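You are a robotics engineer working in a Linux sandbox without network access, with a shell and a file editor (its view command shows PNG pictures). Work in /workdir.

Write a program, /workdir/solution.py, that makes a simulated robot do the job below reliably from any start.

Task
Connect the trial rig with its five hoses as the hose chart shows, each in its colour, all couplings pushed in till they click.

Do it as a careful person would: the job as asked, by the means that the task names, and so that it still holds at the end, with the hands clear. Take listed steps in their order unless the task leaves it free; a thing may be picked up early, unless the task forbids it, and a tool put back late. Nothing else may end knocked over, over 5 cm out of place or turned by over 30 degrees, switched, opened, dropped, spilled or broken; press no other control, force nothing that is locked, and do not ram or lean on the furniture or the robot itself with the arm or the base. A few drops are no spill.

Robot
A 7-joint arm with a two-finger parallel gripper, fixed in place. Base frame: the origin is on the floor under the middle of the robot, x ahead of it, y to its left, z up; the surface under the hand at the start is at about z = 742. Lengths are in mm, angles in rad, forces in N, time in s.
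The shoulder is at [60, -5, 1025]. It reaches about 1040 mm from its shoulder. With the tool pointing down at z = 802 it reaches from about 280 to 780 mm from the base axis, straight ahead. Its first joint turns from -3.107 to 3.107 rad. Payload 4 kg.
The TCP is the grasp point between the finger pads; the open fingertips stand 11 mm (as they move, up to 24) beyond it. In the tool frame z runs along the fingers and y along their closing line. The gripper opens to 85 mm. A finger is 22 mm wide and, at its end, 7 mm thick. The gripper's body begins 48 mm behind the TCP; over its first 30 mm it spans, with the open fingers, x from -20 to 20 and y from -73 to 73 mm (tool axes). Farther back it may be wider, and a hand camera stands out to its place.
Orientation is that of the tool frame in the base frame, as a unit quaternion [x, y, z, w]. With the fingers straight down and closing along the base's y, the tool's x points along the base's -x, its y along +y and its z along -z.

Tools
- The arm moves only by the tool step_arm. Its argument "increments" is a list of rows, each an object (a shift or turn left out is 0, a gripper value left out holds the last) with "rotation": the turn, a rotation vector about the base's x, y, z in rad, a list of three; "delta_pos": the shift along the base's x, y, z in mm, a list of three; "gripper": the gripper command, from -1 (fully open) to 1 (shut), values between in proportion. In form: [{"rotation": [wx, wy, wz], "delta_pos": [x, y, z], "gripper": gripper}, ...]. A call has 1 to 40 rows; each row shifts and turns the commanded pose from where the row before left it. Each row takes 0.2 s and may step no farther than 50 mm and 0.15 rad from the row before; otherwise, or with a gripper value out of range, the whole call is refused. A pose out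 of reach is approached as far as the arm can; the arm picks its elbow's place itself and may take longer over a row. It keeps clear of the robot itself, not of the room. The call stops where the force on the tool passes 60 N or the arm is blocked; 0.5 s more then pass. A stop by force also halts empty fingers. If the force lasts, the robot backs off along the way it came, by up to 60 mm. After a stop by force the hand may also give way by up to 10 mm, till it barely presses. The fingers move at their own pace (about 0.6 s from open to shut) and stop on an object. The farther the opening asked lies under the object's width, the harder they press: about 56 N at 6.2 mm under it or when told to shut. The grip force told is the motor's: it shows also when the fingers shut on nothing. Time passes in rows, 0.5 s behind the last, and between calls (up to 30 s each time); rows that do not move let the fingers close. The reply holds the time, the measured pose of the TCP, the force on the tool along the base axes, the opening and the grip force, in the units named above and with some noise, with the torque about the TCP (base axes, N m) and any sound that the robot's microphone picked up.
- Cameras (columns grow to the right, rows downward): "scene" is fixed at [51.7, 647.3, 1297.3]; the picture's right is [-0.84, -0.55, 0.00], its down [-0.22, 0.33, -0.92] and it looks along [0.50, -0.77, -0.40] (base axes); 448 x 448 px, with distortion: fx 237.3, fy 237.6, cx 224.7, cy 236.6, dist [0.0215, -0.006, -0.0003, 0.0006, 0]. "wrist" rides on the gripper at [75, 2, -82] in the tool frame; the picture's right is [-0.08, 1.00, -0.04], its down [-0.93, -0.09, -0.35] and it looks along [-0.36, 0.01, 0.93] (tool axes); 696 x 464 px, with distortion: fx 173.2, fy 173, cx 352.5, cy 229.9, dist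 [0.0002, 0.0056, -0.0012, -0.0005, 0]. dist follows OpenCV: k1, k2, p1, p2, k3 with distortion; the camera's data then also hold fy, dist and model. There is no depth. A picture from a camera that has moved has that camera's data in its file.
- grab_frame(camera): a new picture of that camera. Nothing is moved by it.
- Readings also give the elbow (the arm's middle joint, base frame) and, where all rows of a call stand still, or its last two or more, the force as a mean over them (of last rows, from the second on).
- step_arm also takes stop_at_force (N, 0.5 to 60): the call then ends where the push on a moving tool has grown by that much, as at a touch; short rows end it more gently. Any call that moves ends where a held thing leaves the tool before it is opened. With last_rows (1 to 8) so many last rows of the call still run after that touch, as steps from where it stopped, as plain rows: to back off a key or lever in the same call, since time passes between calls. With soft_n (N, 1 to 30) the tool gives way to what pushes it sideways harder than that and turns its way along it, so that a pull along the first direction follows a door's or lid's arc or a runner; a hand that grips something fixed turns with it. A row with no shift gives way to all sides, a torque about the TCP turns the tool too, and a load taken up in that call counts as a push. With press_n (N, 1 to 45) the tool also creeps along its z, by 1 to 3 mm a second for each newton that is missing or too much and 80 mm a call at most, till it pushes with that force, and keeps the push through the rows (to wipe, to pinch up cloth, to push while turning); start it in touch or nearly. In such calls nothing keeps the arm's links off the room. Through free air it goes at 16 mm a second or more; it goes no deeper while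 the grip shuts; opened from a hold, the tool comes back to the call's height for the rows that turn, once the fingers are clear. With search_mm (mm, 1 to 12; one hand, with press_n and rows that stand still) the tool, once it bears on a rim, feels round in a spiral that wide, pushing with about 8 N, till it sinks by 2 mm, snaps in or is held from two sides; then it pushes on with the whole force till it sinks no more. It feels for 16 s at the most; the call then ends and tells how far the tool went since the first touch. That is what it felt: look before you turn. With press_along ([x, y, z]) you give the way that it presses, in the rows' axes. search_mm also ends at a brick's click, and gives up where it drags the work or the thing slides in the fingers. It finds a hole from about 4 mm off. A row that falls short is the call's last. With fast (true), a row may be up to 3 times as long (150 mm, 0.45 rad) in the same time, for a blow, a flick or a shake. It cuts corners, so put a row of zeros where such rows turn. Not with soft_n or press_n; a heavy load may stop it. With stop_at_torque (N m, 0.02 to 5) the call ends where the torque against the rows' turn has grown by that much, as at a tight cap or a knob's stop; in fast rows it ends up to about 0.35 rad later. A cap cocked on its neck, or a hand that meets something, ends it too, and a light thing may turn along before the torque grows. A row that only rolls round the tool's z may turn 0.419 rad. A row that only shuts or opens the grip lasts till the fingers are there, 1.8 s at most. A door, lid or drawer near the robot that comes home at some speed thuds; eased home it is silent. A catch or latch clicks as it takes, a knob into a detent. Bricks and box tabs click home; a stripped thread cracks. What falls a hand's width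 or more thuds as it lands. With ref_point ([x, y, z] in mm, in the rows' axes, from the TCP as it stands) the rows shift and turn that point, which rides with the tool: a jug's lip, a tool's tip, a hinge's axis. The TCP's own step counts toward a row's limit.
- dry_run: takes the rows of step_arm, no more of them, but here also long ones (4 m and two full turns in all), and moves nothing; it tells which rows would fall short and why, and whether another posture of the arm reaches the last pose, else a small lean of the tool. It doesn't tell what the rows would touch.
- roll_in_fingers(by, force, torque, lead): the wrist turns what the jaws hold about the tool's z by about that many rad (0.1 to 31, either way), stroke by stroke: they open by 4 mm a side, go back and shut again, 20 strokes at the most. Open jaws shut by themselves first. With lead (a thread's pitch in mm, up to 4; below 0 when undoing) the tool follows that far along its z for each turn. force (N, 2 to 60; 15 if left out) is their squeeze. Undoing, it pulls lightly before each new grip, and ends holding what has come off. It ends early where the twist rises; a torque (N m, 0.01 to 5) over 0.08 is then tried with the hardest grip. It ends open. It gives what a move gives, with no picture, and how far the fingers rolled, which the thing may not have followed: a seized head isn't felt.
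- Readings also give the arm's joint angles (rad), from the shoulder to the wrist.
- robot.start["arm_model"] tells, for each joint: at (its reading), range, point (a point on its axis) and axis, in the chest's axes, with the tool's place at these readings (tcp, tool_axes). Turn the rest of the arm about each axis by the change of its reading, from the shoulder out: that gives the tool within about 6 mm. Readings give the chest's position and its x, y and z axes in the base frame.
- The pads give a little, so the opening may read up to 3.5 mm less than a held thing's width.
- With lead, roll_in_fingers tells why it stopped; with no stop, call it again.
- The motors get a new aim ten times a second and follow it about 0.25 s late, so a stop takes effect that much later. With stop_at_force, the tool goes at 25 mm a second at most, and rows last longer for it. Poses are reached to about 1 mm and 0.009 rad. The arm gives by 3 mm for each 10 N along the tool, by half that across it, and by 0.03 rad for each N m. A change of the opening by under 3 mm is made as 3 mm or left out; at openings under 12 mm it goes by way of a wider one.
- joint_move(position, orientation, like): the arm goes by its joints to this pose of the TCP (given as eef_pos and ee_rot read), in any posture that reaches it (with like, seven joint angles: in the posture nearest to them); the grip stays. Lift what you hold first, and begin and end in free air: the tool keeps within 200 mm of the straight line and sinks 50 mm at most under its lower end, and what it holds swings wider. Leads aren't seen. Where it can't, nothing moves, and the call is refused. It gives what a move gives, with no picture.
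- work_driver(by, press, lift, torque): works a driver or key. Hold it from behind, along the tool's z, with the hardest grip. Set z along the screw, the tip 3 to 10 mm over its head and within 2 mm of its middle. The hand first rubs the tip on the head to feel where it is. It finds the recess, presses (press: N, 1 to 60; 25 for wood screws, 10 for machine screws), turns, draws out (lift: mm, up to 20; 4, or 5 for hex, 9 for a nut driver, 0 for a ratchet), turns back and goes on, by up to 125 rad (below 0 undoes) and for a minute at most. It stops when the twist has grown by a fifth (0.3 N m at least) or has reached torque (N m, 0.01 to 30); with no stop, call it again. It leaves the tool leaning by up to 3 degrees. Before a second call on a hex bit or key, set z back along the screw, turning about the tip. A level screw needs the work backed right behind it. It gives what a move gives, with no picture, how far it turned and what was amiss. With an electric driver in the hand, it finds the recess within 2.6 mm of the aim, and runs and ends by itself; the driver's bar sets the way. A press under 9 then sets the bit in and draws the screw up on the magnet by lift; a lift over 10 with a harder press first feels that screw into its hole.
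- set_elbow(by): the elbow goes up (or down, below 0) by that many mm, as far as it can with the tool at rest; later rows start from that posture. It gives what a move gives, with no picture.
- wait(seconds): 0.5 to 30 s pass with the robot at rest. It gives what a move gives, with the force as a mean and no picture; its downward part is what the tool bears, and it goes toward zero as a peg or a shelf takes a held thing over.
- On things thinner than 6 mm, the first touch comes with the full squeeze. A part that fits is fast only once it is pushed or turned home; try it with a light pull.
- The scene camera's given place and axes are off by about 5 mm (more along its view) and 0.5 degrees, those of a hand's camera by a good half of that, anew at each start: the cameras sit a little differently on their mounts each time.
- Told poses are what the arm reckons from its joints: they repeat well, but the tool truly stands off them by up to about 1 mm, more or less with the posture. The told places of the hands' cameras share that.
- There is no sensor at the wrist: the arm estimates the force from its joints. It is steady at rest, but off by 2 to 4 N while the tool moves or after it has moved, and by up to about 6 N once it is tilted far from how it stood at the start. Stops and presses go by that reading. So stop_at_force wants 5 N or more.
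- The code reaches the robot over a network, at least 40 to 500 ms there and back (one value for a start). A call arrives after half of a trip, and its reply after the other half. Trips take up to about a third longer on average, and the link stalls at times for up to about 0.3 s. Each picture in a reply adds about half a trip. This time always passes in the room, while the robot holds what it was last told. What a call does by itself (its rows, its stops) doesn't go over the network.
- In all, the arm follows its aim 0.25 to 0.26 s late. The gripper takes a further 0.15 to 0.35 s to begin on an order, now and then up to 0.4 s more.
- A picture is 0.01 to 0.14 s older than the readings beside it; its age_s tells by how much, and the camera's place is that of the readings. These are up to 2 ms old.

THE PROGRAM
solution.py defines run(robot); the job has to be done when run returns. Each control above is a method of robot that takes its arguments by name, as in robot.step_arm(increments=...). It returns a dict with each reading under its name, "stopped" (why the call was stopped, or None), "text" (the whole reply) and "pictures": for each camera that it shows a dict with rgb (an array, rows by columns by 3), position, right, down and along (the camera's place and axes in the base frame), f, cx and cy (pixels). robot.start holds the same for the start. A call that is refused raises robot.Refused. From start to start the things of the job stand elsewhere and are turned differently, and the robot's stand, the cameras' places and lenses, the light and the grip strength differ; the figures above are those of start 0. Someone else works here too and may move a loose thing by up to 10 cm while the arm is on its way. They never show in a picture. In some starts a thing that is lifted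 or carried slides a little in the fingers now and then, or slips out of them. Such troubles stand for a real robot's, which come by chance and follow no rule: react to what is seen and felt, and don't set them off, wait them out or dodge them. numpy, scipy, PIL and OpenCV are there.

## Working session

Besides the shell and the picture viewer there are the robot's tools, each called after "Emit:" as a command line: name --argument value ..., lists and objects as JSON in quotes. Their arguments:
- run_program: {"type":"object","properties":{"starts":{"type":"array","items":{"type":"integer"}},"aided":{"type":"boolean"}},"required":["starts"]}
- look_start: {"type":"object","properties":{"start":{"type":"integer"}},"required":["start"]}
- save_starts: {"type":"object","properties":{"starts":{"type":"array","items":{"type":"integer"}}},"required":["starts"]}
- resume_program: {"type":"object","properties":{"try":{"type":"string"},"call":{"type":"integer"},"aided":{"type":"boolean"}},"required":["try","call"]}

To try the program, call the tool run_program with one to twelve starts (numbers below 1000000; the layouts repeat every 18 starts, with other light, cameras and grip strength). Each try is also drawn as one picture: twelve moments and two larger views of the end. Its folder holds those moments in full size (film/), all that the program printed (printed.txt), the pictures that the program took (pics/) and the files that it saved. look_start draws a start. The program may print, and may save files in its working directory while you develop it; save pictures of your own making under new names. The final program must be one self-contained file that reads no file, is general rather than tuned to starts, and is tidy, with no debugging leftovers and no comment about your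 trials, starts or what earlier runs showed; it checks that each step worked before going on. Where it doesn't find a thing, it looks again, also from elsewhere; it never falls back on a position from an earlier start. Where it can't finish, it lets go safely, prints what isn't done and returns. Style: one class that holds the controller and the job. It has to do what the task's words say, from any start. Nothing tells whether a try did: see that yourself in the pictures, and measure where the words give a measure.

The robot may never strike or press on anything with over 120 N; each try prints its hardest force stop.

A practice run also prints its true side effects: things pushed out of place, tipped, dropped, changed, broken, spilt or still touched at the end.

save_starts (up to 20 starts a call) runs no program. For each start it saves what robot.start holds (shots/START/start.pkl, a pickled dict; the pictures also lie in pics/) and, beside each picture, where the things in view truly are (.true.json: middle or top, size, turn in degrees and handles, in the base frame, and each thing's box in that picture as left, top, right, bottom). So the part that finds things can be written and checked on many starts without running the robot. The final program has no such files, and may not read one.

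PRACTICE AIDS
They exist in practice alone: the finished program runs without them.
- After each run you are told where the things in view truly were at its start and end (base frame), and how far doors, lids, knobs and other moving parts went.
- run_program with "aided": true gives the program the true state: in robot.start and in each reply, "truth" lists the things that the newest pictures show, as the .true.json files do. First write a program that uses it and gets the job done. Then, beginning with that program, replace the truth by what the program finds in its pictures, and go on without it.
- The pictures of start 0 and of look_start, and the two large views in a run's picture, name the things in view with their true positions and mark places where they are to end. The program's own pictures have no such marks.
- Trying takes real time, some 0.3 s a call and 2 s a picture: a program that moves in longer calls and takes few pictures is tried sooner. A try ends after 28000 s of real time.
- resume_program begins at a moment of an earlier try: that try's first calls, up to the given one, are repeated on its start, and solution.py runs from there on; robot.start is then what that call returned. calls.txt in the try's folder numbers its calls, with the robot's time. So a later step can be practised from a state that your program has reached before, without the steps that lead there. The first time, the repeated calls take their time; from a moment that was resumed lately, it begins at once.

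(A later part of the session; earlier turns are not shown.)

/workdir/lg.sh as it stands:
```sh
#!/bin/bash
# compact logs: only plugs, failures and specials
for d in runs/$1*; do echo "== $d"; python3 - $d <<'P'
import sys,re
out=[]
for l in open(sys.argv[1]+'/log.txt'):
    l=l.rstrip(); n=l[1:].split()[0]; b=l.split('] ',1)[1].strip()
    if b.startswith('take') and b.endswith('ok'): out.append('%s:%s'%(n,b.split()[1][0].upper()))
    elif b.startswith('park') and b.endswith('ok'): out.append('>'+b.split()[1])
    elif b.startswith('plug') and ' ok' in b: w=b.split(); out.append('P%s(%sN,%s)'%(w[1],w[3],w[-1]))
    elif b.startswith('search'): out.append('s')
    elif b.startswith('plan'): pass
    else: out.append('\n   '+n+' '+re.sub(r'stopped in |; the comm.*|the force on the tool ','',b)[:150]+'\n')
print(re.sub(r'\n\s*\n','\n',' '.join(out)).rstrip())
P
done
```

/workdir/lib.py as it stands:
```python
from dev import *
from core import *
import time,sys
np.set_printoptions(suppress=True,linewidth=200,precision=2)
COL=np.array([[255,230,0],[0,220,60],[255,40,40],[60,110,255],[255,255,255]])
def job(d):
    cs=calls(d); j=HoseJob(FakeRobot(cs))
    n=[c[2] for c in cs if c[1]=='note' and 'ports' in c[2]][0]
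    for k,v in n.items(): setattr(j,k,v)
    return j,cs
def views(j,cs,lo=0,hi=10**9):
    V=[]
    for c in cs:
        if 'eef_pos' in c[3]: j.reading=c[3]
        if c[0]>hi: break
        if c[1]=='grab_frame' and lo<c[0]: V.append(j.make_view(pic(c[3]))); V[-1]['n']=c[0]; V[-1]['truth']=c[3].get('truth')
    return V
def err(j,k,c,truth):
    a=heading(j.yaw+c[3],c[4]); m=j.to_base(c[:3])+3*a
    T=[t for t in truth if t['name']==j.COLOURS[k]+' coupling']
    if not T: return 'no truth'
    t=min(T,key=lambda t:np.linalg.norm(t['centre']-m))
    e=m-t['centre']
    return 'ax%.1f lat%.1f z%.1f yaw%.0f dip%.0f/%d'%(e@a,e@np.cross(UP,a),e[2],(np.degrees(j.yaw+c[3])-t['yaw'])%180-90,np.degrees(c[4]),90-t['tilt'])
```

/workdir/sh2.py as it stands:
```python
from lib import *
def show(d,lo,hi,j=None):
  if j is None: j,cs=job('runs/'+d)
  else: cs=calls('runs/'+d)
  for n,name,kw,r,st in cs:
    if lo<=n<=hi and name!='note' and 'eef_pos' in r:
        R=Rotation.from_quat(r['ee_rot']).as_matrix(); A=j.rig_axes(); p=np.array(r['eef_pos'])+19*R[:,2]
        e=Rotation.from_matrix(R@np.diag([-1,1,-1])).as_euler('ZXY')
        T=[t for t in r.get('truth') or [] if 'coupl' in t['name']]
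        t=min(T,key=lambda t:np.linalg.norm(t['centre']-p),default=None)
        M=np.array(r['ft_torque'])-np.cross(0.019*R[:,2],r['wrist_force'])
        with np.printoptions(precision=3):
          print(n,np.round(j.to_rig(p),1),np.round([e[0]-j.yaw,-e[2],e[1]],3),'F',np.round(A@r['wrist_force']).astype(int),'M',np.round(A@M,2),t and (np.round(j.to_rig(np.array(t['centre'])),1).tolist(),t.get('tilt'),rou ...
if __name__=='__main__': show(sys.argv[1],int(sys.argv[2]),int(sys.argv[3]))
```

Emit:
run_program --starts '[1,2,3,5,6,7,10,11,12,13,14,15]' --aided true

```text
start 1: the program ran to its end; ended at 1427 s after 686 calls; force stops 0; side effects: none; picture: runs/016_start1/film.png
truly, at the start (base frame, mm): yellow hose middle [354.0, 472.0, 741.0]; yellow coupling middle [426.0, 560.0, 745.0], turned -57.0 degrees; yellow coupling middle [462.0, 447.0, 745.0], turned -83.0 degrees; green hose middle [432.0, 353.0, 741.0]; green coupling middle [530.0, 378.0, 745.0], turned -90.0 degrees; green coupling middle [524.0, 340.0, 745.0], turned -79.0 degrees; red hose middle [347.0, 211.0, 741.0]; red coupling middle [440.0, 273.0, 745.0], turned -73.0 degrees; red coupling middle [444.0, 157.0, 745.0], turned -103.0 degrees; blue hose middle [412.0, 75.0, 743.0]; blue coupling middle [511.0, 106.0, 745.0], turned -89.0 degrees; blue coupling middle [505.0, 38.0, 745.0], turned -94.0 degrees; white hose middle [418.0, 13.0, 743.0]; white coupling middle [515.0, -6.0, 746.0], turned -119.0 degrees; white coupling middle [488.0, -62.0, 745.0], turned -120.0 degrees
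truly, at the end (base frame, mm): yellow hose middle [486.0, 442.0, 768.0]; yellow coupling middle [568.0, 549.0, 775.0], turned -89.0 degrees; yellow coupling middle [565.0, 331.0, 776.0], turned -92.0 degrees; green hose middle [470.0, 86.0, 761.0]; green coupling middle [563.0, 154.0, 775.0], turned -89.0 degrees; red hose middle [480.0, 307.0, 764.0]; red coupling middle [566.0, 404.0, 775.0], turned -89.0 degrees; red coupling middle [564.0, 206.0, 775.0], turned -93.0 degrees; blue hose middle [478.0, 367.0, 761.0]; blue coupling middle [566.0, 455.0, 775.0], turned -88.0 degrees; blue coupling middle [565.0, 280.0, 775.0], turned -92.0 degrees; white hose middle [477.0, 6.0, 766.0]
clicked 10 parked 5 misses 0 wall 1400

start 2: the program ran to its end; ended at 1266 s after 733 calls; force stops 0; side effects: none; picture: runs/016_start2/film.png
truly, at the start (base frame, mm): yellow hose middle [366.0, 317.0, 733.0]; yellow coupling middle [456.0, 358.0, 744.0], turned -83.0 degrees; yellow coupling middle [466.0, 281.0, 744.0], turned -104.0 degrees; green hose middle [399.0, 171.0, 741.0]; green coupling middle [500.0, 177.0, 744.0], turned -105.0 degrees; green coupling middle [484.0, 114.0, 744.0], turned -107.0 degrees; red hose middle [502.0, 157.0, 739.0]; red coupling middle [601.0, 137.0, 744.0], turned -119.0 degrees; red coupling middle [573.0, 84.0, 744.0], turned -119.0 degrees; blue hose middle [477.0, -94.0, 745.0]; blue coupling middle [572.0, -95.0, 744.0], turned -113.0 degrees; blue coupling middle [567.0, -115.0, 744.0], turned -77.0 degrees; white hose middle [422.0, -148.0, 743.0]; white coupling middle [519.0, -167.0, 745.0], turned -117.0 degrees; white coupling middle [495.0, -214.0, 744.0], turned -103.0 degrees
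truly, at the end (base frame, mm): yellow hose middle [570.0, 367.0, 755.0]; yellow coupling middle [670.0, 395.0, 774.0], turned -95.0 degrees; yellow coupling middle [655.0, 336.0, 748.0], turned -77.0 degrees; green hose middle [560.0, 160.0, 766.0]; green coupling middle [655.0, 250.0, 774.0], turned -95.0 degrees; green coupling middle [633.0, 53.0, 774.0], turned -96.0 degrees; red hose middle [420.0, -419.0, 739.0]; blue hose middle [564.0, 219.0, 758.0]; blue coupling middle [660.0, 301.0, 774.0], turned -94.0 degrees; blue coupling middle [641.0, 126.0, 774.0], turned -98.0 degrees; white hose middle [464.0, -154.0, 740.0]
aborted
clicked 5 parked 5 misses 3 wall 1430

start 3: the program ran to its end; ended at 1083 s after 578 calls; force stops 0; side effects: none; picture: runs/016_start3/film.png
truly, at the start (base frame, mm): yellow hose middle [556.0, 324.0, 736.0]; yellow coupling middle [625.0, 398.0, 740.0], turned -60.0 degrees; yellow coupling middle [655.0, 346.0, 740.0], turned -60.0 degrees; green hose middle [527.0, 244.0, 739.0]; green coupling middle [620.0, 282.0, 741.0], turned -86.0 degrees; green coupling middle [627.0, 217.0, 740.0], turned -88.0 degrees; red hose middle [441.0, 98.0, 736.0]; red coupling middle [529.0, 152.0, 740.0], turned -79.0 degrees; red coupling middle [544.0, 67.0, 740.0], turned -90.0 degrees; blue hose middle [502.0, -1.0, 736.0]; blue coupling middle [596.0, -33.0, 740.0], turned -128.0 degrees; blue coupling middle [564.0, -80.0, 740.0], turned -123.0 degrees; white hose middle [465.0, -175.0, 736.0]; white coupling middle [557.0, -108.0, 740.0], turned -63.0 degrees; white coupling middle [557.0, -242.0, 740.0], turned -113.0 degrees
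truly, at the end (base frame, mm): yellow hose middle [505.0, -452.0, 736.0]; green hose middle [601.0, 239.0, 757.0]; green coupling middle [692.0, 323.0, 770.0], turned -90.0 degrees; green coupling middle [685.0, 147.0, 770.0], turned -94.0 degrees; red hose middle [601.0, 176.0, 760.0]; red coupling middle [690.0, 271.0, 770.0], turned -90.0 degrees; red coupling middle [683.0, 74.0, 770.0], turned -93.0 degrees; blue hose middle [502.0, -1.0, 736.0]; blue coupling middle [596.0, -33.0, 740.0], turned -128.0 degrees; blue coupling middle [564.0, -80.0, 740.0], turned -123.0 degrees; white hose middle [465.0, -175.0, 736.0]
aborted
clicked 3 parked 3 misses 2 wall 1085

start 5: the program did not end by itself; ended at 139 s after 83 calls; force stops 0; side effects: none; picture: runs/016_start5/film.png
truly, at the start (base frame, mm): yellow hose middle [419.0, 515.0, 734.0]; yellow coupling middle [507.0, 553.0, 739.0], turned -82.0 degrees; yellow coupling middle [516.0, 526.0, 739.0], turned -69.0 degrees; green hose middle [376.0, 417.0, 734.0]; green coupling middle [476.0, 403.0, 739.0], turned -115.0 degrees; green coupling middle [451.0, 349.0, 739.0], turned -115.0 degrees; red hose middle [446.0, 197.0, 734.0]; red coupling middle [528.0, 254.0, 739.0], turned -75.0 degrees; red coupling middle [549.0, 193.0, 739.0], turned -74.0 degrees; blue hose middle [384.0, 160.0, 737.0]; blue coupling middle [478.0, 188.0, 739.0], turned -90.0 degrees; blue coupling middle [482.0, 143.0, 739.0], turned -83.0 degrees; white hose middle [454.0, -94.0, 734.0]; white coupling middle [550.0, -60.0, 739.0], turned -94.0 degrees; white coupling middle [548.0, -118.0, 739.0], turned -73.0 degrees
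truly, at the end (base frame, mm): yellow hose middle [419.0, 515.0, 734.0]; yellow coupling middle [507.0, 553.0, 739.0], turned -82.0 degrees; yellow coupling middle [516.0, 526.0, 739.0], turned -69.0 degrees; green hose middle [417.0, -209.0, 734.0]; green coupling middle [520.0, -188.0, 739.0], turned -96.0 degrees; green coupling middle [501.0, -270.0, 739.0], turned -109.0 degrees; red hose middle [446.0, 197.0, 734.0]; red coupling middle [528.0, 254.0, 739.0], turned -75.0 degrees; red coupling middle [549.0, 193.0, 739.0], turned -74.0 degrees; blue hose middle [384.0, 160.0, 737.0]; blue coupling middle [478.0, 188.0, 739.0], turned -90.0 degrees; blue coupling middle [482.0, 143.0, 739.0], turned -83.0 degrees; white hose middle [454.0, -94.0, 734.0]; white coupling middle [550.0, -60.0, 739.0], turned -94.0 degrees; white coupling middle [548.0, -118.0, 739.0], turned -73.0 degrees

start 6: the program did not end by itself; ended at 148 s after 85 calls; force stops 0; side effects: none; picture: runs/016_start6/film.png
truly, at the start (base frame, mm): yellow hose middle [202.0, 466.0, 740.0]; yellow coupling middle [295.0, 502.0, 752.0], turned -80.0 degrees; yellow coupling middle [298.0, 443.0, 752.0], turned -90.0 degrees; green hose middle [377.0, 375.0, 748.0]; green coupling middle [455.0, 444.0, 752.0], turned -82.0 degrees; green coupling middle [471.0, 377.0, 752.0], turned -86.0 degrees; red hose middle [368.0, 241.0, 748.0]; red coupling middle [471.0, 272.0, 752.0], turned -92.0 degrees; red coupling middle [450.0, 170.0, 752.0], turned -114.0 degrees; blue hose middle [425.0, 86.0, 748.0]; blue coupling middle [507.0, 35.0, 752.0], turned -108.0 degrees; white hose middle [449.0, -157.0, 748.0]; white coupling middle [502.0, -71.0, 752.0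], turned -55.0 degrees; white coupling middle [551.0, -131.0, 752.0], turned -57.0 degrees
truly, at the end (base frame, mm): yellow hose middle [202.0, 466.0, 740.0]; yellow coupling middle [295.0, 502.0, 752.0], turned -80.0 degrees; yellow coupling middle [298.0, 443.0, 752.0], turned -90.0 degrees; green hose middle [438.0, -348.0, 748.0]; red hose middle [368.0, 241.0, 748.0]; red coupling middle [471.0, 272.0, 752.0], turned -92.0 degrees; red coupling middle [450.0, 170.0, 752.0], turned -114.0 degrees; blue hose middle [425.0, 86.0, 748.0]; blue coupling middle [514.0, 57.0, 752.0], turned -125.0 degrees; blue coupling middle [507.0, 35.0, 752.0], turned -108.0 degrees; white hose middle [449.0, -157.0, 748.0]; white coupling middle [502.0, -71.0, 752.0], turned -55.0 degrees

start 7: the program ran to its end; ended at 960 s after 537 calls; force stops 0; side effects: none; picture: runs/016_start7/film.png
truly, at the start (base frame, mm): yellow hose middle [388.0, 471.0, 734.0]; yellow coupling middle [455.0, 543.0, 739.0], turned -67.0 degrees; yellow coupling middle [484.0, 504.0, 739.0], turned -52.0 degrees; green hose middle [485.0, 378.0, 734.0]; green coupling middle [586.0, 387.0, 739.0], turned -103.0 degrees; green coupling middle [573.0, 328.0, 739.0], turned -102.0 degrees; red hose middle [518.0, 156.0, 734.0]; red coupling middle [614.0, 193.0, 739.0], turned -86.0 degrees; red coupling middle [618.0, 134.0, 739.0], turned -86.0 degrees; blue hose middle [555.0, 41.0, 734.0]; blue coupling middle [657.0, 54.0, 739.0], turned -117.0 degrees; blue coupling middle [638.0, -22.0, 739.0], turned -95.0 degrees; white hose middle [487.0, -132.0, 734.0]; white coupling middle [574.0, -94.0, 739.0], turned -81.0 degrees; white coupling middle [584.0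, -115.0, 739.0], turned -66.0 degrees
truly, at the end (base frame, mm): yellow hose middle [552.0, 401.0, 763.0]; yellow coupling middle [623.0, 517.0, 770.0], turned -82.0 degrees; yellow coupling middle [646.0, 301.0, 770.0], turned -86.0 degrees; green hose middle [563.0, 266.0, 759.0]; green coupling middle [638.0, 371.0, 770.0], turned -82.0 degrees; green coupling middle [659.0, 178.0, 770.0], turned -86.0 degrees; red hose middle [580.0, 46.0, 756.0]; red coupling middle [665.0, 124.0, 770.0], turned -83.0 degrees; red coupling middle [680.0, -14.0, 770.0], turned -85.0 degrees; blue hose middle [555.0, 325.0, 756.0]; blue coupling middle [633.0, 424.0, 770.0], turned -82.0 degrees; blue coupling middle [652.0, 247.0, 770.0], turned -85.0 degrees; white hose middle [596.0, -36.0, 760.0]; white coupling middle [670.0, 71.0, 770.0], turned -82.0 degrees
clicked 10 parked 2 misses 0 wall 1062

start 10: the program ran to its end; ended at 1043 s after 613 calls; force stops 1, the hardest at 65 N; side effects: none; picture: runs/016_start10/film.png
truly, at the start (base frame, mm): yellow hose middle [305.0, 368.0, 737.0]; yellow coupling middle [370.0, 445.0, 741.0], turned -59.0 degrees; yellow coupling middle [412.0, 369.0, 741.0], turned -82.0 degrees; green hose middle [374.0, 194.0, 737.0]; green coupling middle [421.0, 283.0, 741.0], turned -46.0 degrees; green coupling middle [464.0, 240.0, 741.0], turned -46.0 degrees; red hose middle [454.0, 96.0, 737.0]; red coupling middle [531.0, 156.0, 741.0], turned -68.0 degrees; red coupling middle [543.0, 129.0, 741.0], turned -52.0 degrees; blue hose middle [349.0, -14.0, 737.0]; blue coupling middle [440.0, 20.0, 741.0], turned -84.0 degrees; blue coupling middle [444.0, -6.0, 741.0], turned -69.0 degrees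; white hose middle [396.0, -137.0, 737.0]; white coupling middle [500.0, -123.0, 741.0], turned -102.0 degrees; white coupling middle [474.0, -208.0, 741.0], turned -113.0 degrees
truly, at the end (base frame, mm): yellow hose middle [455.0, 424.0, 748.0]; yellow coupling middle [553.0, 453.0, 770.0], turned -90.0 degrees; yellow coupling middle [542.0, 361.0, 741.0], turned -117.0 degrees; green hose middle [467.0, 266.0, 758.0]; green coupling middle [553.0, 358.0, 771.0], turned -88.0 degrees; green coupling middle [554.0, 183.0, 771.0], turned -90.0 degrees; red hose middle [470.0, 208.0, 763.0]; red coupling middle [553.0, 308.0, 771.0], turned -89.0 degrees; red coupling middle [554.0, 108.0, 771.0], turned -90.0 degrees; blue hose middle [349.0, -14.0, 737.0]; blue coupling middle [440.0, 20.0, 741.0], turned -84.0 degrees; blue coupling middle [444.0, -6.0, 741.0], turned -69.0 degrees; white hose middle [396.0, -137.0, 737.0]
aborted
clicked 4 parked 2 misses 2 wall 1098

start 11: the program ran to its end; ended at 517 s after 340 calls; force stops 0; side effects: none; picture: runs/016_start11/film.png
truly, at the start (base frame, mm): yellow hose middle [455.0, 540.0, 748.0]; yellow coupling middle [529.0, 471.0, 752.0], turned -151.0 degrees; yellow coupling middle [478.0, 445.0, 752.0], turned -146.0 degrees; green hose middle [402.0, 360.0, 748.0]; green coupling middle [512.0, 399.0, 752.0], turned -90.0 degrees; green coupling middle [464.0, 259.0, 752.0], turned -131.0 degrees; red hose middle [360.0, 192.0, 748.0]; red coupling middle [456.0, 193.0, 752.0], turned -108.0 degrees; red coupling middle [452.0, 157.0, 752.0], turned -93.0 degrees; blue hose middle [469.0, 79.0, 748.0]; blue coupling middle [569.0, 80.0, 753.0], turned -107.0 degrees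; blue coupling middle [552.0, 22.0, 753.0], turned -107.0 degrees; white hose middle [419.0, -93.0, 748.0]; white coupling middle [495.0, -25.0, 752.0], turned -65.0 degrees; white coupling middle [516.0, -80.0, 752.0], turned -61.0 degrees
truly, at the end (base frame, mm): yellow hose middle [415.0, 528.0, 748.0]; yellow coupling middle [516.0, 555.0, 753.0], turned -93.0 degrees; yellow coupling middle [504.0, 474.0, 753.0], turned -103.0 degrees; green hose middle [449.0, -252.0, 748.0]; green coupling middle [534.0, -194.0, 753.0], turned -74.0 degrees; green coupling middle [551.0, -271.0, 752.0], turned -84.0 degrees; red hose middle [496.0, 321.0, 771.0]; red coupling middle [580.0, 411.0, 782.0], turned -89.0 degrees; red coupling middle [587.0, 236.0, 782.0], turned -89.0 degrees; blue hose middle [469.0, 79.0, 748.0]; blue coupling middle [569.0, 80.0, 753.0], turned -107.0 degrees; blue coupling middle [552.0, 22.0, 753.0], turned -107.0 degrees; white hose middle [419.0, -93.0, 748.0]; white coupling middle [495.0, -25.0, 752.0], turned -65.0 degrees; white coupling middle [516.0, -80.0, 752.0], turned -61.0 degrees
aborted
clicked 1 parked 2 misses 2 wall 570

start 12: the program ran to its end; ended at 1635 s after 802 calls; force stops 0; side effects: none; picture: runs/016_start12/film.png
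truly, at the start (base frame, mm): yellow hose middle [377.0, 487.0, 734.0]; yellow coupling middle [474.0, 457.0, 739.0], turned -124.0 degrees; yellow coupling middle [441.0, 408.0, 739.0], turned -124.0 degrees; green hose middle [455.0, 358.0, 735.0]; green coupling middle [559.0, 369.0, 739.0], turned -107.0 degrees; green coupling middle [541.0, 312.0, 739.0], turned -107.0 degrees; red hose middle [439.0, 194.0, 735.0]; red coupling middle [537.0, 198.0, 739.0], turned -103.0 degrees; red coupling middle [534.0, 168.0, 739.0], turned -91.0 degrees; blue hose middle [436.0, -41.0, 735.0]; blue coupling middle [508.0, 31.0, 739.0], turned -62.0 degrees; blue coupling middle [535.0, -23.0, 739.0], turned -62.0 degrees; white hose middle [338.0, -85.0, 737.0]; white coupling middle [445.0, -55.0, 740.0], turned -92.0 degrees; white coupling middle [420.0, -154.0, 739.0], turned -110.0 degrees
truly, at the end (base frame, mm): yellow hose middle [539.0, 374.0, 763.0]; yellow coupling middle [626.0, 479.0, 770.0], turned -92.0 degrees; yellow coupling middle [613.0, 261.0, 770.0], turned -92.0 degrees; green hose middle [528.0, 297.0, 756.0]; green coupling middle [621.0, 386.0, 770.0], turned -93.0 degrees; green coupling middle [611.0, 208.0, 770.0], turned -94.0 degrees; red hose middle [527.0, 240.0, 759.0]; red coupling middle [618.0, 332.0, 770.0], turned -92.0 degrees; red coupling middle [607.0, 138.0, 770.0], turned -94.0 degrees; blue hose middle [488.0, 58.0, 735.0]; blue coupling middle [587.0, 75.0, 742.0], turned -101.0 degrees; blue coupling middle [582.0, 19.0, 739.0], turned -94.0 degrees; white hose middle [430.0, -213.0, 735.0]; white coupling middle [520.0, -160.0, 739.0], turned -76.0 degrees; white coupling middle [532.0, -246.0, 739.0], turned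 -92.0 degrees
aborted
clicked 6 parked 3 misses 3 wall 1646

start 13: the program ran to its end; ended at 1331 s after 738 calls; force stops 4, the hardest at 91 N; side effects: none; picture: runs/016_start13/film.png
truly, at the start (base frame, mm): yellow hose middle [452.0, 502.0, 753.0]; yellow coupling middle [554.0, 499.0, 757.0], turned -119.0 degrees; yellow coupling middle [528.0, 431.0, 757.0], turned -109.0 degrees; green hose middle [431.0, 321.0, 753.0]; green coupling middle [532.0, 327.0, 757.0], turned -104.0 degrees; green coupling middle [517.0, 268.0, 757.0], turned -104.0 degrees; red hose middle [351.0, 132.0, 753.0]; red coupling middle [410.0, 229.0, 757.0], turned -51.0 degrees; red coupling middle [463.0, 111.0, 757.0], turned -82.0 degrees; blue hose middle [399.0, 10.0, 756.0]; blue coupling middle [484.0, 59.0, 757.0], turned -77.0 degrees; blue coupling middle [497.0, 1.0, 757.0], turned -77.0 degrees; white hose middle [318.0, 11.0, 753.0]; white coupling middle [414.0, 43.0, 757.0], turned -89.0 degrees; white coupling middle [415.0, -17.0, 757.0], turned -89.0 degrees
truly, at the end (base frame, mm): yellow hose middle [488.0, 399.0, 781.0]; yellow coupling middle [574.0, 505.0, 788.0], turned -91.0 degrees; yellow coupling middle [565.0, 286.0, 788.0], turned -93.0 degrees; green hose middle [479.0, 326.0, 773.0]; green coupling middle [570.0, 411.0, 788.0], turned -92.0 degrees; green coupling middle [562.0, 234.0, 788.0], turned -93.0 degrees; red hose middle [479.0, 264.0, 777.0]; red coupling middle [567.0, 358.0, 787.0], turned -91.0 degrees; red coupling middle [560.0, 161.0, 788.0], turned -93.0 degrees; blue hose middle [463.0, 45.0, 779.0]; blue coupling middle [557.0, 110.0, 788.0], turned -92.0 degrees; blue coupling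 middle [552.0, -30.0, 787.0], turned -92.0 degrees; white hose middle [445.0, -113.0, 766.0]; white coupling middle [536.0, -72.0, 757.0], turned -87.0 degrees; white coupling middle [546.0, -140.0, 788.0], turned -91.0 degrees
aborted
clicked 8 parked 4 misses 2 wall 1398

start 14: the program ran to its end; ended at 1475 s after 873 calls; force stops 0; side effects: none; picture: runs/016_start14/film.png
truly, at the start (base frame, mm): yellow hose middle [489.0, 503.0, 740.0]; yellow coupling middle [590.0, 514.0, 744.0], turned -101.0 degrees; yellow coupling middle [578.0, 455.0, 744.0], turned -101.0 degrees; green hose middle [444.0, 349.0, 740.0]; green coupling middle [541.0, 388.0, 744.0], turned -88.0 degrees; green coupling middle [538.0, 303.0, 744.0], turned -97.0 degrees; red hose middle [506.0, 170.0, 740.0]; red coupling middle [598.0, 202.0, 744.0], turned -87.0 degrees; red coupling middle [606.0, 163.0, 744.0], turned -79.0 degrees; blue hose middle [464.0, 32.0, 740.0]; blue coupling middle [523.0, 124.0, 744.0], turned -50.0 degrees; blue coupling middle [572.0, 34.0, 744.0], turned -72.0 degrees; white hose middle [416.0, -63.0, 740.0]; white coupling middle [517.0, -51.0, 744.0], turned -95.0 degrees; white coupling middle [506.0, -100.0, 744.0], turned -96.0 degrees
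truly, at the end (base frame, mm): yellow hose middle [548.0, 397.0, 768.0]; yellow coupling middle [624.0, 510.0, 774.0], turned -86.0 degrees; yellow coupling middle [633.0, 291.0, 775.0], turned -89.0 degrees; green hose middle [550.0, 263.0, 764.0]; green coupling middle [630.0, 364.0, 774.0], turned -87.0 degrees; green coupling middle [639.0, 166.0, 774.0], turned -90.0 degrees; red hose middle [551.0, 42.0, 764.0]; red coupling middle [640.0, 115.0, 774.0], turned -86.0 degrees; red coupling middle [646.0, -24.0, 775.0], turned -89.0 degrees; blue hose middle [544.0, 322.0, 760.0]; blue coupling middle [627.0, 415.0, 774.0], turned -85.0 degrees; blue coupling middle [635.0, 240.0, 774.0], turned -89.0 degrees; white hose middle [550.0, -111.0, 751.0]; white coupling middle [635.0, -49.0, 744.0], turned -70.0 degrees; white coupling middle [651.0, -135.0, 774.0], turned -87.0 degrees
aborted
clicked 8 parked 3 misses 1 wall 1564

start 15: the program ran to its end; ended at 1168 s after 641 calls; force stops 0; side effects: none; picture: runs/016_start15/film.png
truly, at the start (base frame, mm): yellow hose middle [409.0, 442.0, 743.0]; yellow coupling middle [492.0, 502.0, 745.0], turned -71.0 degrees; yellow coupling middle [509.0, 445.0, 745.0], turned -71.0 degrees; green hose middle [417.0, 383.0, 743.0]; green coupling middle [511.0, 353.0, 746.0], turned -128.0 degrees; green coupling middle [485.0, 309.0, 745.0], turned -122.0 degrees; red hose middle [467.0, 211.0, 741.0]; red coupling middle [562.0, 241.0, 745.0], turned -90.0 degrees; red coupling middle [567.0, 186.0, 745.0], turned -90.0 degrees; blue hose middle [489.0, 120.0, 741.0]; blue coupling middle [587.0, 91.0, 745.0], turned -124.0 degrees; blue coupling middle [553.0, 41.0, 745.0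], turned -124.0 degrees; white hose middle [417.0, -30.0, 741.0]; white coupling middle [511.0, -19.0, 746.0], turned -114.0 degrees; white coupling middle [513.0, -67.0, 745.0], turned -93.0 degrees
truly, at the end (base frame, mm): yellow hose middle [534.0, 430.0, 770.0]; yellow coupling middle [616.0, 539.0, 776.0], turned -89.0 degrees; yellow coupling middle [615.0, 321.0, 777.0], turned -90.0 degrees; green hose middle [530.0, 295.0, 766.0]; green coupling middle [615.0, 393.0, 776.0], turned -89.0 degrees; green coupling middle [614.0, 196.0, 776.0], turned -91.0 degrees; red hose middle [528.0, 355.0, 758.0]; red coupling middle [615.0, 445.0, 776.0], turned -88.0 degrees; red coupling middle [615.0, 268.0, 776.0], turned -91.0 degrees; blue hose middle [521.0, 74.0, 762.0]; blue coupling middle [614.0, 144.0, 776.0], turned -89.0 degrees; blue coupling middle [613.0, 5.0, 776.0], turned -92.0 degrees; white hose middle [529.0, -7.0, 768.0]; white coupling middle [614.0, 93.0, 776.0], turned -90.0 degrees; white coupling middle [613.0, -105.0, 776.0], turned -92.0 degrees
clicked 10 parked 3 misses 1 wall 1326
```

```bash
cd /workdir; ./lg.sh 016
```

```text
== runs/016_start1
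55:Y >760 91:G >920 131:R >390 169:B >165 207:B s P4(18N,6) 254:B s P1(2N,1) 294:R s P2(25N,8) 343:R s P5(22N,7) 389:Y s P0(18N,7) 439:Y s P3(18N,6) 484:W >675 522:G s P6(17N,6) 569:G s P8(14N,5) 609:W s P9(24N,8) 654:W s P7(22N,7)
== runs/016_start10
55:Y >-50 89:R >807 127:G s P1(28N,10) 176:G s P4(27N,8) 221:R s P2(26N,8) 268:R s P5(29N,8) 311:Y s 
   329 STOP row 1: the arm was blocked
   338 STOP row 1: the arm was blocked
 P0(28N,30) 
   378 take yellow [92. 28.  8.] [-0.45  0.01] shi -14.0 beh 0.0 lea 0.6 ope 24.2 gap 2.9 wid 5.7 F94 FAIL None
 406:Y 
   407 STOP row 8: passed its limit at 65 N (the readings are from af
   407 park -45 70 FAIL row 8: passed its limit at 65 N (the readings are from after the stop)
 437:Y 
   448 STOP row 1: the arm was blocked
   457 STOP row 1: the arm was blocked
   466 STOP row 1: the arm was blocked
   476 STOP row 1: the arm was blocked
   485 STOP row 1: the arm was blocked
   494 STOP row 1: the arm was blocked
   503 STOP row 1: the arm was blocked
   509 STOP row 5: changed by as much as was asked
   509 plug 0 peak 31 FAIL row 5: changed by as much as was asked
 539:Y 
   550 STOP row 1: the arm was blocked
   561 STOP row 1: the arm was blocked
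   571 STOP row 1: the arm was blocked
   580 STOP row 1: the arm was blocked
   589 STOP row 1: the arm was blocked
   598 STOP row 1: the arm was blocked
   607 STOP row 1: the arm was blocked
   611 STOP row 5: changed by as much as was asked
   611 plug 0 peak 32 FAIL row 5: changed by as much as was asked
== runs/016_start11
55:Y >-55 89:G >774 127:R s P4(28N,8) 174:R s P1(30N,9) 220:R 
   221 STOP row 1: changed by as much as was asked
   221 plug 1 peak 30 FAIL row 1: changed by as much as was asked
   222 STOP row 1: changed by as much as was asked
   222 park 184 30.0 FAIL row 1: changed by as much as was asked
 254:R 
   281 STOP row 1: the arm was blocked
   295 STOP row 1: the arm was blocked
   304 STOP row 5: changed by as much as was asked
   304 plug 1 peak 44 FAIL row 5: changed by as much as was asked
 336:R 
   337 STOP row 1: changed by as much as was asked
   337 plug 1 peak 44 FAIL row 1: changed by as much as was asked
   338 STOP row 1: changed by as much as was asked
   338 park 188 30.0 FAIL row 1: changed by as much as was asked
== runs/016_start12
55:Y >-45 89:R >697 125:G s s 
   153 STOP row 1: the held thing left the tool
   188 STOP row 4: the held thing left the tool
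   188 plug 4 peak 45 FAIL row 4: the held thing left the tool
 220:G P4(35N,12) 264:G s P1(31N,10) 311:R s P2(26N,9) 359:R s P5(35N,15) 409:Y s 
   430 STOP row 1: the arm was blocked
 P0(32N,26) 472:Y s P3(35N,20) 525:W >720 561:B s 
   587 STOP row 1: the held thing left the tool
   616 plug 6 peak 46 FAIL None 48
 646:B s 
   685 STOP row 1: the arm was blocked (hand on something outside)
   697 STOP row 1: the arm was blocked (hand on something outside)
   714 plug 6 peak 45 FAIL None 61
 >395 748:B s 
   800 plug 6 peak 51 FAIL None 45
== runs/016_start13
55:Y >40 87:R >690 121:G s P4(26N,9) 167:G s P1(24N,9) 211:R s 
   234 STOP row 1: the arm was blocked
 P2(33N,27) 275:R s P5(35N,13) 321:Y s P0(20N,9) 367:Y s P3(31N,9) 409:B >685 443:W >765 479:B s P6(24N,7) 525:B s P8(28N,8) 570:W s P9(23N,8) 617:W 
   618 STOP row 4: passed its limit at 87 N (the readings are from af
   618 plug 9 peak 23 FAIL row 4: passed its limit at 87 N (the readings are from after the stop)
   619 STOP row 3: passed its limit at 91 N (the readings are from af
   619 park 675 70 FAIL row 3: passed its limit at 91 N (the readings are from after the stop)
 649:W 
   680 STOP row 1: the arm was blocked
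   695 STOP row 1: the arm was blocked
   704 STOP row 4: changed by as much as was asked
   704 plug 9 peak 48 FAIL row 4: changed by as much as was asked
 734:W 
   735 STOP row 5: passed its limit at 80 N (the readings are from af
   735 plug 9 peak 48 FAIL row 5: passed its limit at 80 N (the readings are from after the stop)
   736 STOP row 3: passed its limit at 82 N (the readings are from af
   736 park 675 70 FAIL row 3: passed its limit at 82 N (the readings are from after the stop)
== runs/016_start14
99:G >750 135:B s P4(22N,7) 179:B s P1(17N,6) 220:R >903 260:G s P2(18N,6) 307:G s P5(22N,7) 353:Y s P0(20N,6) 400:Y s P3(25N,7) 446:W >675 484:R s P6(17N,5) 530:R s P8(16N,6) 571:W s P9(19N,6) 614:W 
   615 STOP row 5: the held thing left the tool
   615 plug 9 peak 19 FAIL row 5: the held thing left the tool
 645:W 
   660 STOP row 1: the arm was blocked (hand on something outside)
   673 STOP row 1: the arm was blocked (hand on something outside)
   683 STOP row 1: the arm was blocked (hand on something outside)
   692 STOP row 1: the arm was blocked (hand on something outside)
   701 STOP row 1: the arm was blocked (hand on something outside)
   710 STOP row 1: the arm was blocked (hand on something outside)
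   717 STOP row 4: changed by as much as was asked
   717 plug 9 peak 35 FAIL row 4: changed by as much as was asked
 747:W 
   773 STOP row 1: the arm was blocked (hand on something outside)
   788 STOP row 1: the arm was blocked (hand on something outside)
   799 STOP row 4: changed by as much as was asked
   799 plug 9 peak 49 FAIL row 4: changed by as much as was asked
 829:W 
   871 STOP row 3: changed by as much as was asked
   871 plug 9 peak 48 FAIL row 3: changed by as much as was asked
== runs/016_start15
55:Y >660 89:G >890 127:R s P4(31N,9) 177:R s P1(27N,9) 225:G s P2(32N,10) 276:G s P5(34N,14) 325:Y s P0(29N,8) 
   370 take yellow [73. 28.  9.] [-0.15 -0.04] shi -3.0 beh 0.0 lea 0.5 ope 20.2 gap 3.7 wid 0.0 F39 FAIL None
 398:Y s P3(29N,9) 440:W >675 474:B s P8(32N,9) 518:B s P6(32N,10) 563:W s P9(29N,8) 608:W s P7(30N,8)
== runs/016_start2
55:Y >40 
   86 STOP row 7: changed by as much as was asked
   86 take green [235. 158.   9.] [-0.15  0.04] shi -3.0 beh 0.0 lea 0.3 ope 20.2 gap -1.0 wid -1.0 F0 FAIL row 7: changed by as much as was asked
 116:G >676 150:R >812 188:W >417 226:W >607 264:B s 
   308 STOP row 1: the arm was blocked
   321 STOP row 6: changed by as much as was asked
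   321 plug 4 peak 45 FAIL row 6: changed by as much as was asked
 355:B P4(35N,14) 403:B s P1(43N,33) 475:G s P2(35N,19) 535:G s P5(35N,13) 587:Y s P0(34N,18) 
   642 STOP row 9: changed by as much as was asked
   642 take yellow [82. 31.  8.] [-0.43  0.  ] shi -3.0 beh 0.0 lea 0.6 ope 30.2 gap 3.4 wid -1.0 F1 FAIL row 9: changed by as much as was asked
 676:Y s 
   714 STOP row 1: the arm was blocked (hand on something outside)
   728 plug 3 peak 45 FAIL None 47
   731 STOP row 5: changed by as much as was asked
   731 park 57 30.0 FAIL row 5: changed by as much as was asked
== runs/016_start3
77:G >720 113:Y >850 152:R >-45 192:G s 
   226 STOP row 1: the arm was blocked (hand on something outside)
   238 STOP row 1: the arm was blocked (hand on something outside)
   250 STOP row 1: the arm was blocked (hand on something outside)
   261 STOP row 1: the arm was blocked (hand on something outside)
   262 STOP row 1: the held thing left the tool
   271 plug 1 peak 42 FAIL None 72
 307:G P1(15N,6) 349:G s P4(10N,5) 395:R s 
   433 STOP row 1: the arm was blocked (hand on something outside)
   451 STOP row 1: the arm was blocked (hand on something outside)
   459 STOP row 4: the held thing left the tool
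   459 plug 2 peak 45 FAIL row 4: the held thing left the tool
 495:R P2(14N,5) 534:R s P5(3N,1) 574:R 
   575 STOP row 2: changed by as much as was asked
   575 plug 2 peak 4 FAIL row 2: changed by as much as was asked
   576 STOP row 2: changed by as much as was asked
   576 park 289 30.0 FAIL row 2: changed by as much as was asked
== runs/016_start5
55:G >760
== runs/016_start6

   47 survey: not whole ['yellow']
 55:G >855
== runs/016_start7
56:G >810 94:B s P4(13N,5) 138:B s P1(3N,1) 176:R >485 212:G s P2(4N,1) 252:G s P5(28N,7) 294:Y s P0(12N,5) 336:Y s P3(13N,5) 374:R s P6(3N,1) 
   402 survey: not whole ['yellow']
 438:R s P8(2N,1) 472:W s P9(4N,1) 510:W s P7(3N,1)
```

```bash
cd /workdir && cat runs/016_start5/printed.txt | tail -3; tail -2 runs/016_start5/calls.txt; cat > t15.py <<'E'
from lib import *
import glob
for d in sorted(glob.glob('runs/%s*'%sys.argv[1])):
    j,cs=job(d); out=[]; ts=[]
    for c in cs:
        if c[1]=='note' and 'survey' in c[2]:
            for e in c[2]['ends']:
                p=e['pose']
                if p[2]>28 and p[1]<35 and np.abs(j.ports-p[0]).min()<8:
                    ts.append(p[1])
                    if e['port'] is None or p[1]>18: out.append('%d %s %s p%s w%d'%(c[0],j.COLOURS[e['colour']][0],np.round(p,1),e['port'],e['whole']))
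    if ts: print(d[5:],len(ts),np.round(np.percentile(ts,[5,50,95]),1),'f',j.focal,out[:3])
E
python3 t15.py 016; grep -h -m1 " F[0-9]* ok" runs/016_*/log.txt | awk '{print $(NF-2),$(NF-1)}' | tr '\n' ';'; ls -d runs/016_* | tr '\n' ' '
```

```text
82 138.3 s step_arm
83 138.6 s grab_frame
016_start1 61 [12.2 13.  13.6] f 205.3 []
016_start10 30 [11.3 12.3 12.8] f 256.3 ['398 y [-0.4 11.6 42.5 -0.  -0.4] pNone w1']
016_start11 7 [12.1 12.5 13.8] f 189.4 ['212 r [96.5 12.9 42.5 -0.1 -0.2] pNone w1', '328 r [97.2 13.9 43.4 -0.1 -0.2] pNone w1']
016_start12 40 [10.9 13.  13.9] f 243.8 ['212 g [271.1  19.4  37.4  -0.   -0.2] p4 w1']
016_start13 75 [11.5 12.4 13.2] f 198.6 ['609 w [645.1  13.4  43.3  -0.   -0.3] pNone w1', '726 w [643.7  14.8  44.2   0.1  -0.4] pNone w1']
016_start14 80 [12.  12.4 13.2] f 209.8 ['606 w [644.1  13.   42.3   0.1  -0.3] pNone w1']
016_start15 66 [12.1 13.1 13.7] f 238.8 []
016_start2 21 [12.3 12.7 13.1] f 218.0 ['347 b [270.7  18.3  37.1   0.   -0.2] p4 w1']
016_start3 14 [12.6 13.6 16.8] f 201.5 ['299 g [93.  18.6 38.3 -0.  -0.1] p1 w1', '566 r [148.5  14.1  43.2  -0.1  -0.4] pNone w1']
016_start7 63 [12.9 13.6 15. ] f 227.3 []
16.0 F24;15.6 F96;15.5 F76;16.7 F92;16.3 F73;16.0 F32;16.4 F50;15.9 F53;15.8 F33;16.1 F86;15.6 F19;16.8 F63;runs/016_start1 runs/016_start10 runs/016_start11 runs/016_start12 runs/016_start13 runs/016_start14 runs/016_start15 runs/016_start2 runs/016_start3 runs/016_start5 runs/016_start6 runs/016_start7 
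```

```bash
cd /workdir && sed -i "s/round((t\['yaw'\]-np.degrees(j.yaw))%180-90,1))/round(float(t['yaw']-np.degrees(j.yaw))%180-90))/; s/'M',np.round(A@M,2),/'o',r['opening'],/" sh2.py && python3 sh2.py 016_start12 131 160 | cut -c1-130;  python3 sh2.py 016_start3 198 218 | cut -c1-130
```

```text
131 [271.8  37.4  37.8] [-0.     0.297  0.002] F [1 1 1] o 16.7 ([272.1, 31.6, 37.4], 90, 0)  
132 [272.6  25.9  44.2] [0.02  0.281 0.001] F [-2  2  2] o 16.7 ([272.5, 20.5, 42.4], 79, 1)  it sank and bear
133 [271.5  36.8  38.6] [-0.004  0.3   -0.005] F [-1  1  2] o 16.7 ([272.1, 31.6, 37.4], 80, 0)  
134 [271.6  36.8  38.3] [-0.004  0.3   -0.005] F [-1  0  2] o 16.7 ([272.1, 31.6, 36.4], 80, 0)  
135 [271.6  36.7  38.3] [-0.004  0.3   -0.005] F [-1  0  2] o 16.7 ([272.1, 31.6, 36.4], 80, 0)  
136 [271.5  24.1  41.4] [-0.009  0.261  0.057] F [10 10  4] o 16.7 ([271.4, 19.6, 37.4], 93, -1)  
137 [271.5  24.5  40.2] [0.002 0.297 0.004] F [7 5 3] o 16.7 ([271.5, 20.6, 36.4], 95, 0)  
138 [271.5  24.6  40. ] [ 0.003  0.305 -0.002] F [5 5 2] o 16.7 ([271.5, 20.6, 36.4], 96, 0)  
139 [271.3  24.4  40.3] [0.002 0.293 0.004] F [ 6 13  5] o 16.7 ([271.4, 19.6, 36.4], 95, 0)  
140 [271.9  23.6  40.5] [ 0.005  0.297 -0.001] F [ 5 17  4] o 16.7 ([271.4, 19.6, 36.4], 96, 0)  
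141 [271.8  22.9  40.5] [ 0.003  0.287 -0.   ] F [ 4 22  5] o 16.7 ([271.4, 18.6, 36.4], 96, 0)  
142 [271.8  21.7  40.9] [ 0.003  0.287 -0.   ] F [ 4 24  5] o 16.3 ([271.3, 17.6, 36.4], 97, 0)  
143 [271.7  21.7  40.9] [-0.003  0.291  0.   ] F [ 3 30  7] o 16.3 ([271.3, 17.6, 36.4], 97, -1)  
144 [271.5  21.3  41.2] [0.002 0.269 0.003] F [ 4 33  4] o 16.3 ([271.3, 17.6, 36.4], 97, -1)  
145 [271.5  20.2  42.2] [-0.001  0.235 -0.003] F [ 3 33  4] o 16.3 ([271.3, 17.6, 36.4], 96, -1)  
146 [271.6  20.   42.4] [ 0.005  0.237 -0.004] F [ 2 35  4] o 16.0 ([271.3, 17.6, 36.4], 96, -1)  
147 [271.7  19.8  42.8] [0.003 0.275 0.009] F [ 1 33  4] o 16.0 ([271.3, 17.6, 36.4], 96, 0)  
148 [271.6  20.   43.4] [-0.003  0.299 -0.001] F [ 2 34  5] o 16.0 ([271.3, 16.6, 36.4], 96, -1)  
149 [271.5  20.1  43.7] [ 0.001  0.334 -0.001] F [ 1 34  4] o 16.0 ([271.3, 16.6, 36.4], 96, -1)  
150 [271.6  20.   44. ] [0.002 0.356 0.004] F [ 1 35  4] o 16.0 ([271.3, 16.6, 36.4], 95, -1)  
151 [271.3  19.6  44.8] [ 0.002  0.395 -0.005] F [ 1 34  4] o 16.0 ([271.3, 16.6, 36.4], 95, -1)  
152 [271.3  19.1  45.5] [0.005 0.423 0.001] F [ 2 35  5] o 16.0 ([271.3, 16.6, 36.4], 95, -1)  
153 [271.1  11.8  53.8] [-0.006  0.444  0.006] F [0 3 2] o 0.0 ([271.3, 16.6, 36.4], 96, -1)  the held thing l
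154 [270.5  11.9  53.5] [0.005 0.415 0.002] F [ 2 10  3] o 0.0 ([271.3, 16.6, 36.4], 96, -1)  
155 [270.4  11.8  53.5] [-0.001  0.409 -0.007] F [ 2 17  6] o 0.0 ([271.3, 16.6, 36.4], 96, -1)  
156 [270.4  11.8  53.5] [ 0.006  0.415 -0.004] F [ 2 21  5] o 0.0 ([271.3, 16.6, 36.4], 96, -1)  
157 [270.2  11.7  53.5] [-0.     0.413  0.006] F [ 4 29  8] o 0.0 ([271.3, 16.6, 36.4], 96, -1)  
158 [270.3  11.7  53.5] [ 0.     0.413 -0.003] F [ 3 33  6] o 0.0 ([271.3, 16.6, 36.4], 96, -1)  
159 [270.3  11.6  53.8] [-0.002  0.391 -0.003] F [ 3 35  6] o 0.0 ([271.3, 16.6, 36.4], 96, -1)  
160 [270.3  11.8  54.4] [-0.001  0.321 -0.001] F [ 2 36  6] o 0.0 ([271.3, 16.6, 36.4], 96, -1)  
198 [93.7 36.6 38.1] [ 0.004  0.301 -0.004] F [-1 -1  0] o 16.5 ([94.2, 31.7, 36.6], 96, 0)  
199 [93.9 16.6 42.3] [-0.     0.267 -0.022] F [ 2  5 -2] o 16.5 ([93.6, 13.7, 38.6], 90, 0)  
200 [94.  16.3 42.7] [0.003 0.299 0.002] F [-1  7 -1] o 16.5 ([93.6, 13.7, 38.6], 90, 0)  
201 [94.  16.4 42.7] [0.003 0.301 0.001] F [-2  6 -1] o 16.5 ([93.6, 13.7, 38.6], 90, 0)  
202 [93.6 15.5 42.4] [-0.004  0.293 -0.005] F [ 1 10  1] o 16.5 ([93.6, 13.7, 37.6], 91, 0)  
203 [93.8 12.  44.3] [ 0.     0.299 -0.001] F [ 1 11  4] o 15.8 ([93.6, 13.7, 37.6], 92, 0)  
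204 [93.7 11.6 44.5] [ 0.     0.293 -0.003] F [ 3 18  6] o 15.8 ([93.6, 13.7, 37.6], 92, 0)  
205 [93.7 11.6 44.4] [-0.001  0.299  0.003] F [ 4 23  6] o 15.8 ([93.6, 13.7, 37.6], 92, -1)  
206 [93.5 11.8 44.6] [ 0.002  0.289 -0.004] F [ 5 29  7] o 15.8 ([93.6, 13.7, 37.6], 92, 0)  
207 [93.5 11.5 45. ] [ 0.002  0.259 -0.002] F [ 5 34  6] o 15.8 ([93.6, 13.7, 37.6], 90, 0)  
208 [93.4 11.4 45.2] [ 0.003  0.241 -0.   ] F [ 7 34  5] o 15.8 ([93.6, 13.7, 38.6], 90, 0)  
209 [93.4 11.5 44.9] [0.004 0.271 0.006] F [ 2 34  2] o 15.8 ([93.6, 13.7, 37.6], 91, 0)  
210 [93.6 11.6 44.3] [-0.001  0.297  0.003] F [ 4 32  1] o 15.8 ([93.6, 13.7, 37.6], 92, -1)  
211 [93.3 11.9 44.4] [0.003 0.325 0.003] F [ 4 31  3] o 15.8 ([93.6, 13.7, 37.6], 93, -1)  
212 [93.3 12.1 44.5] [ 0.     0.358 -0.002] F [ 3 36  4] o 15.8 ([93.6, 13.7, 37.6], 93, -1)  
213 [93.6 11.8 45. ] [-0.002  0.39   0.001] F [ 1 35  5] o 15.8 ([93.6, 12.7, 37.6], 93, -1)  
214 [93.6 11.7 45.2] [0.    0.423 0.001] F [ 1 36  4] o 15.8 ([93.6, 12.7, 37.6], 93, -1)  
215 [93.4 11.6 45.5] [0.002 0.399 0.   ] F [-1 35  0] o 15.8 ([93.6, 13.7, 37.6], 92, -1)  
216 [93.3 11.8 46.4] [-0.002  0.321 -0.002] F [ 2 34  0] o 15.8 ([93.6, 13.7, 38.6], 89, -1)  
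217 [93.6 11.5 47.1] [-0.002  0.273 -0.001] F [ 0 36  2] o 15.8 ([93.6, 13.7, 39.6], 87, -1)  
218 [93.6 11.5 47.8] [-0.001  0.204 -0.001] F [ 1 36  0] o 15.2 ([93.6, 13.7, 39.6], 87, -1)  
```

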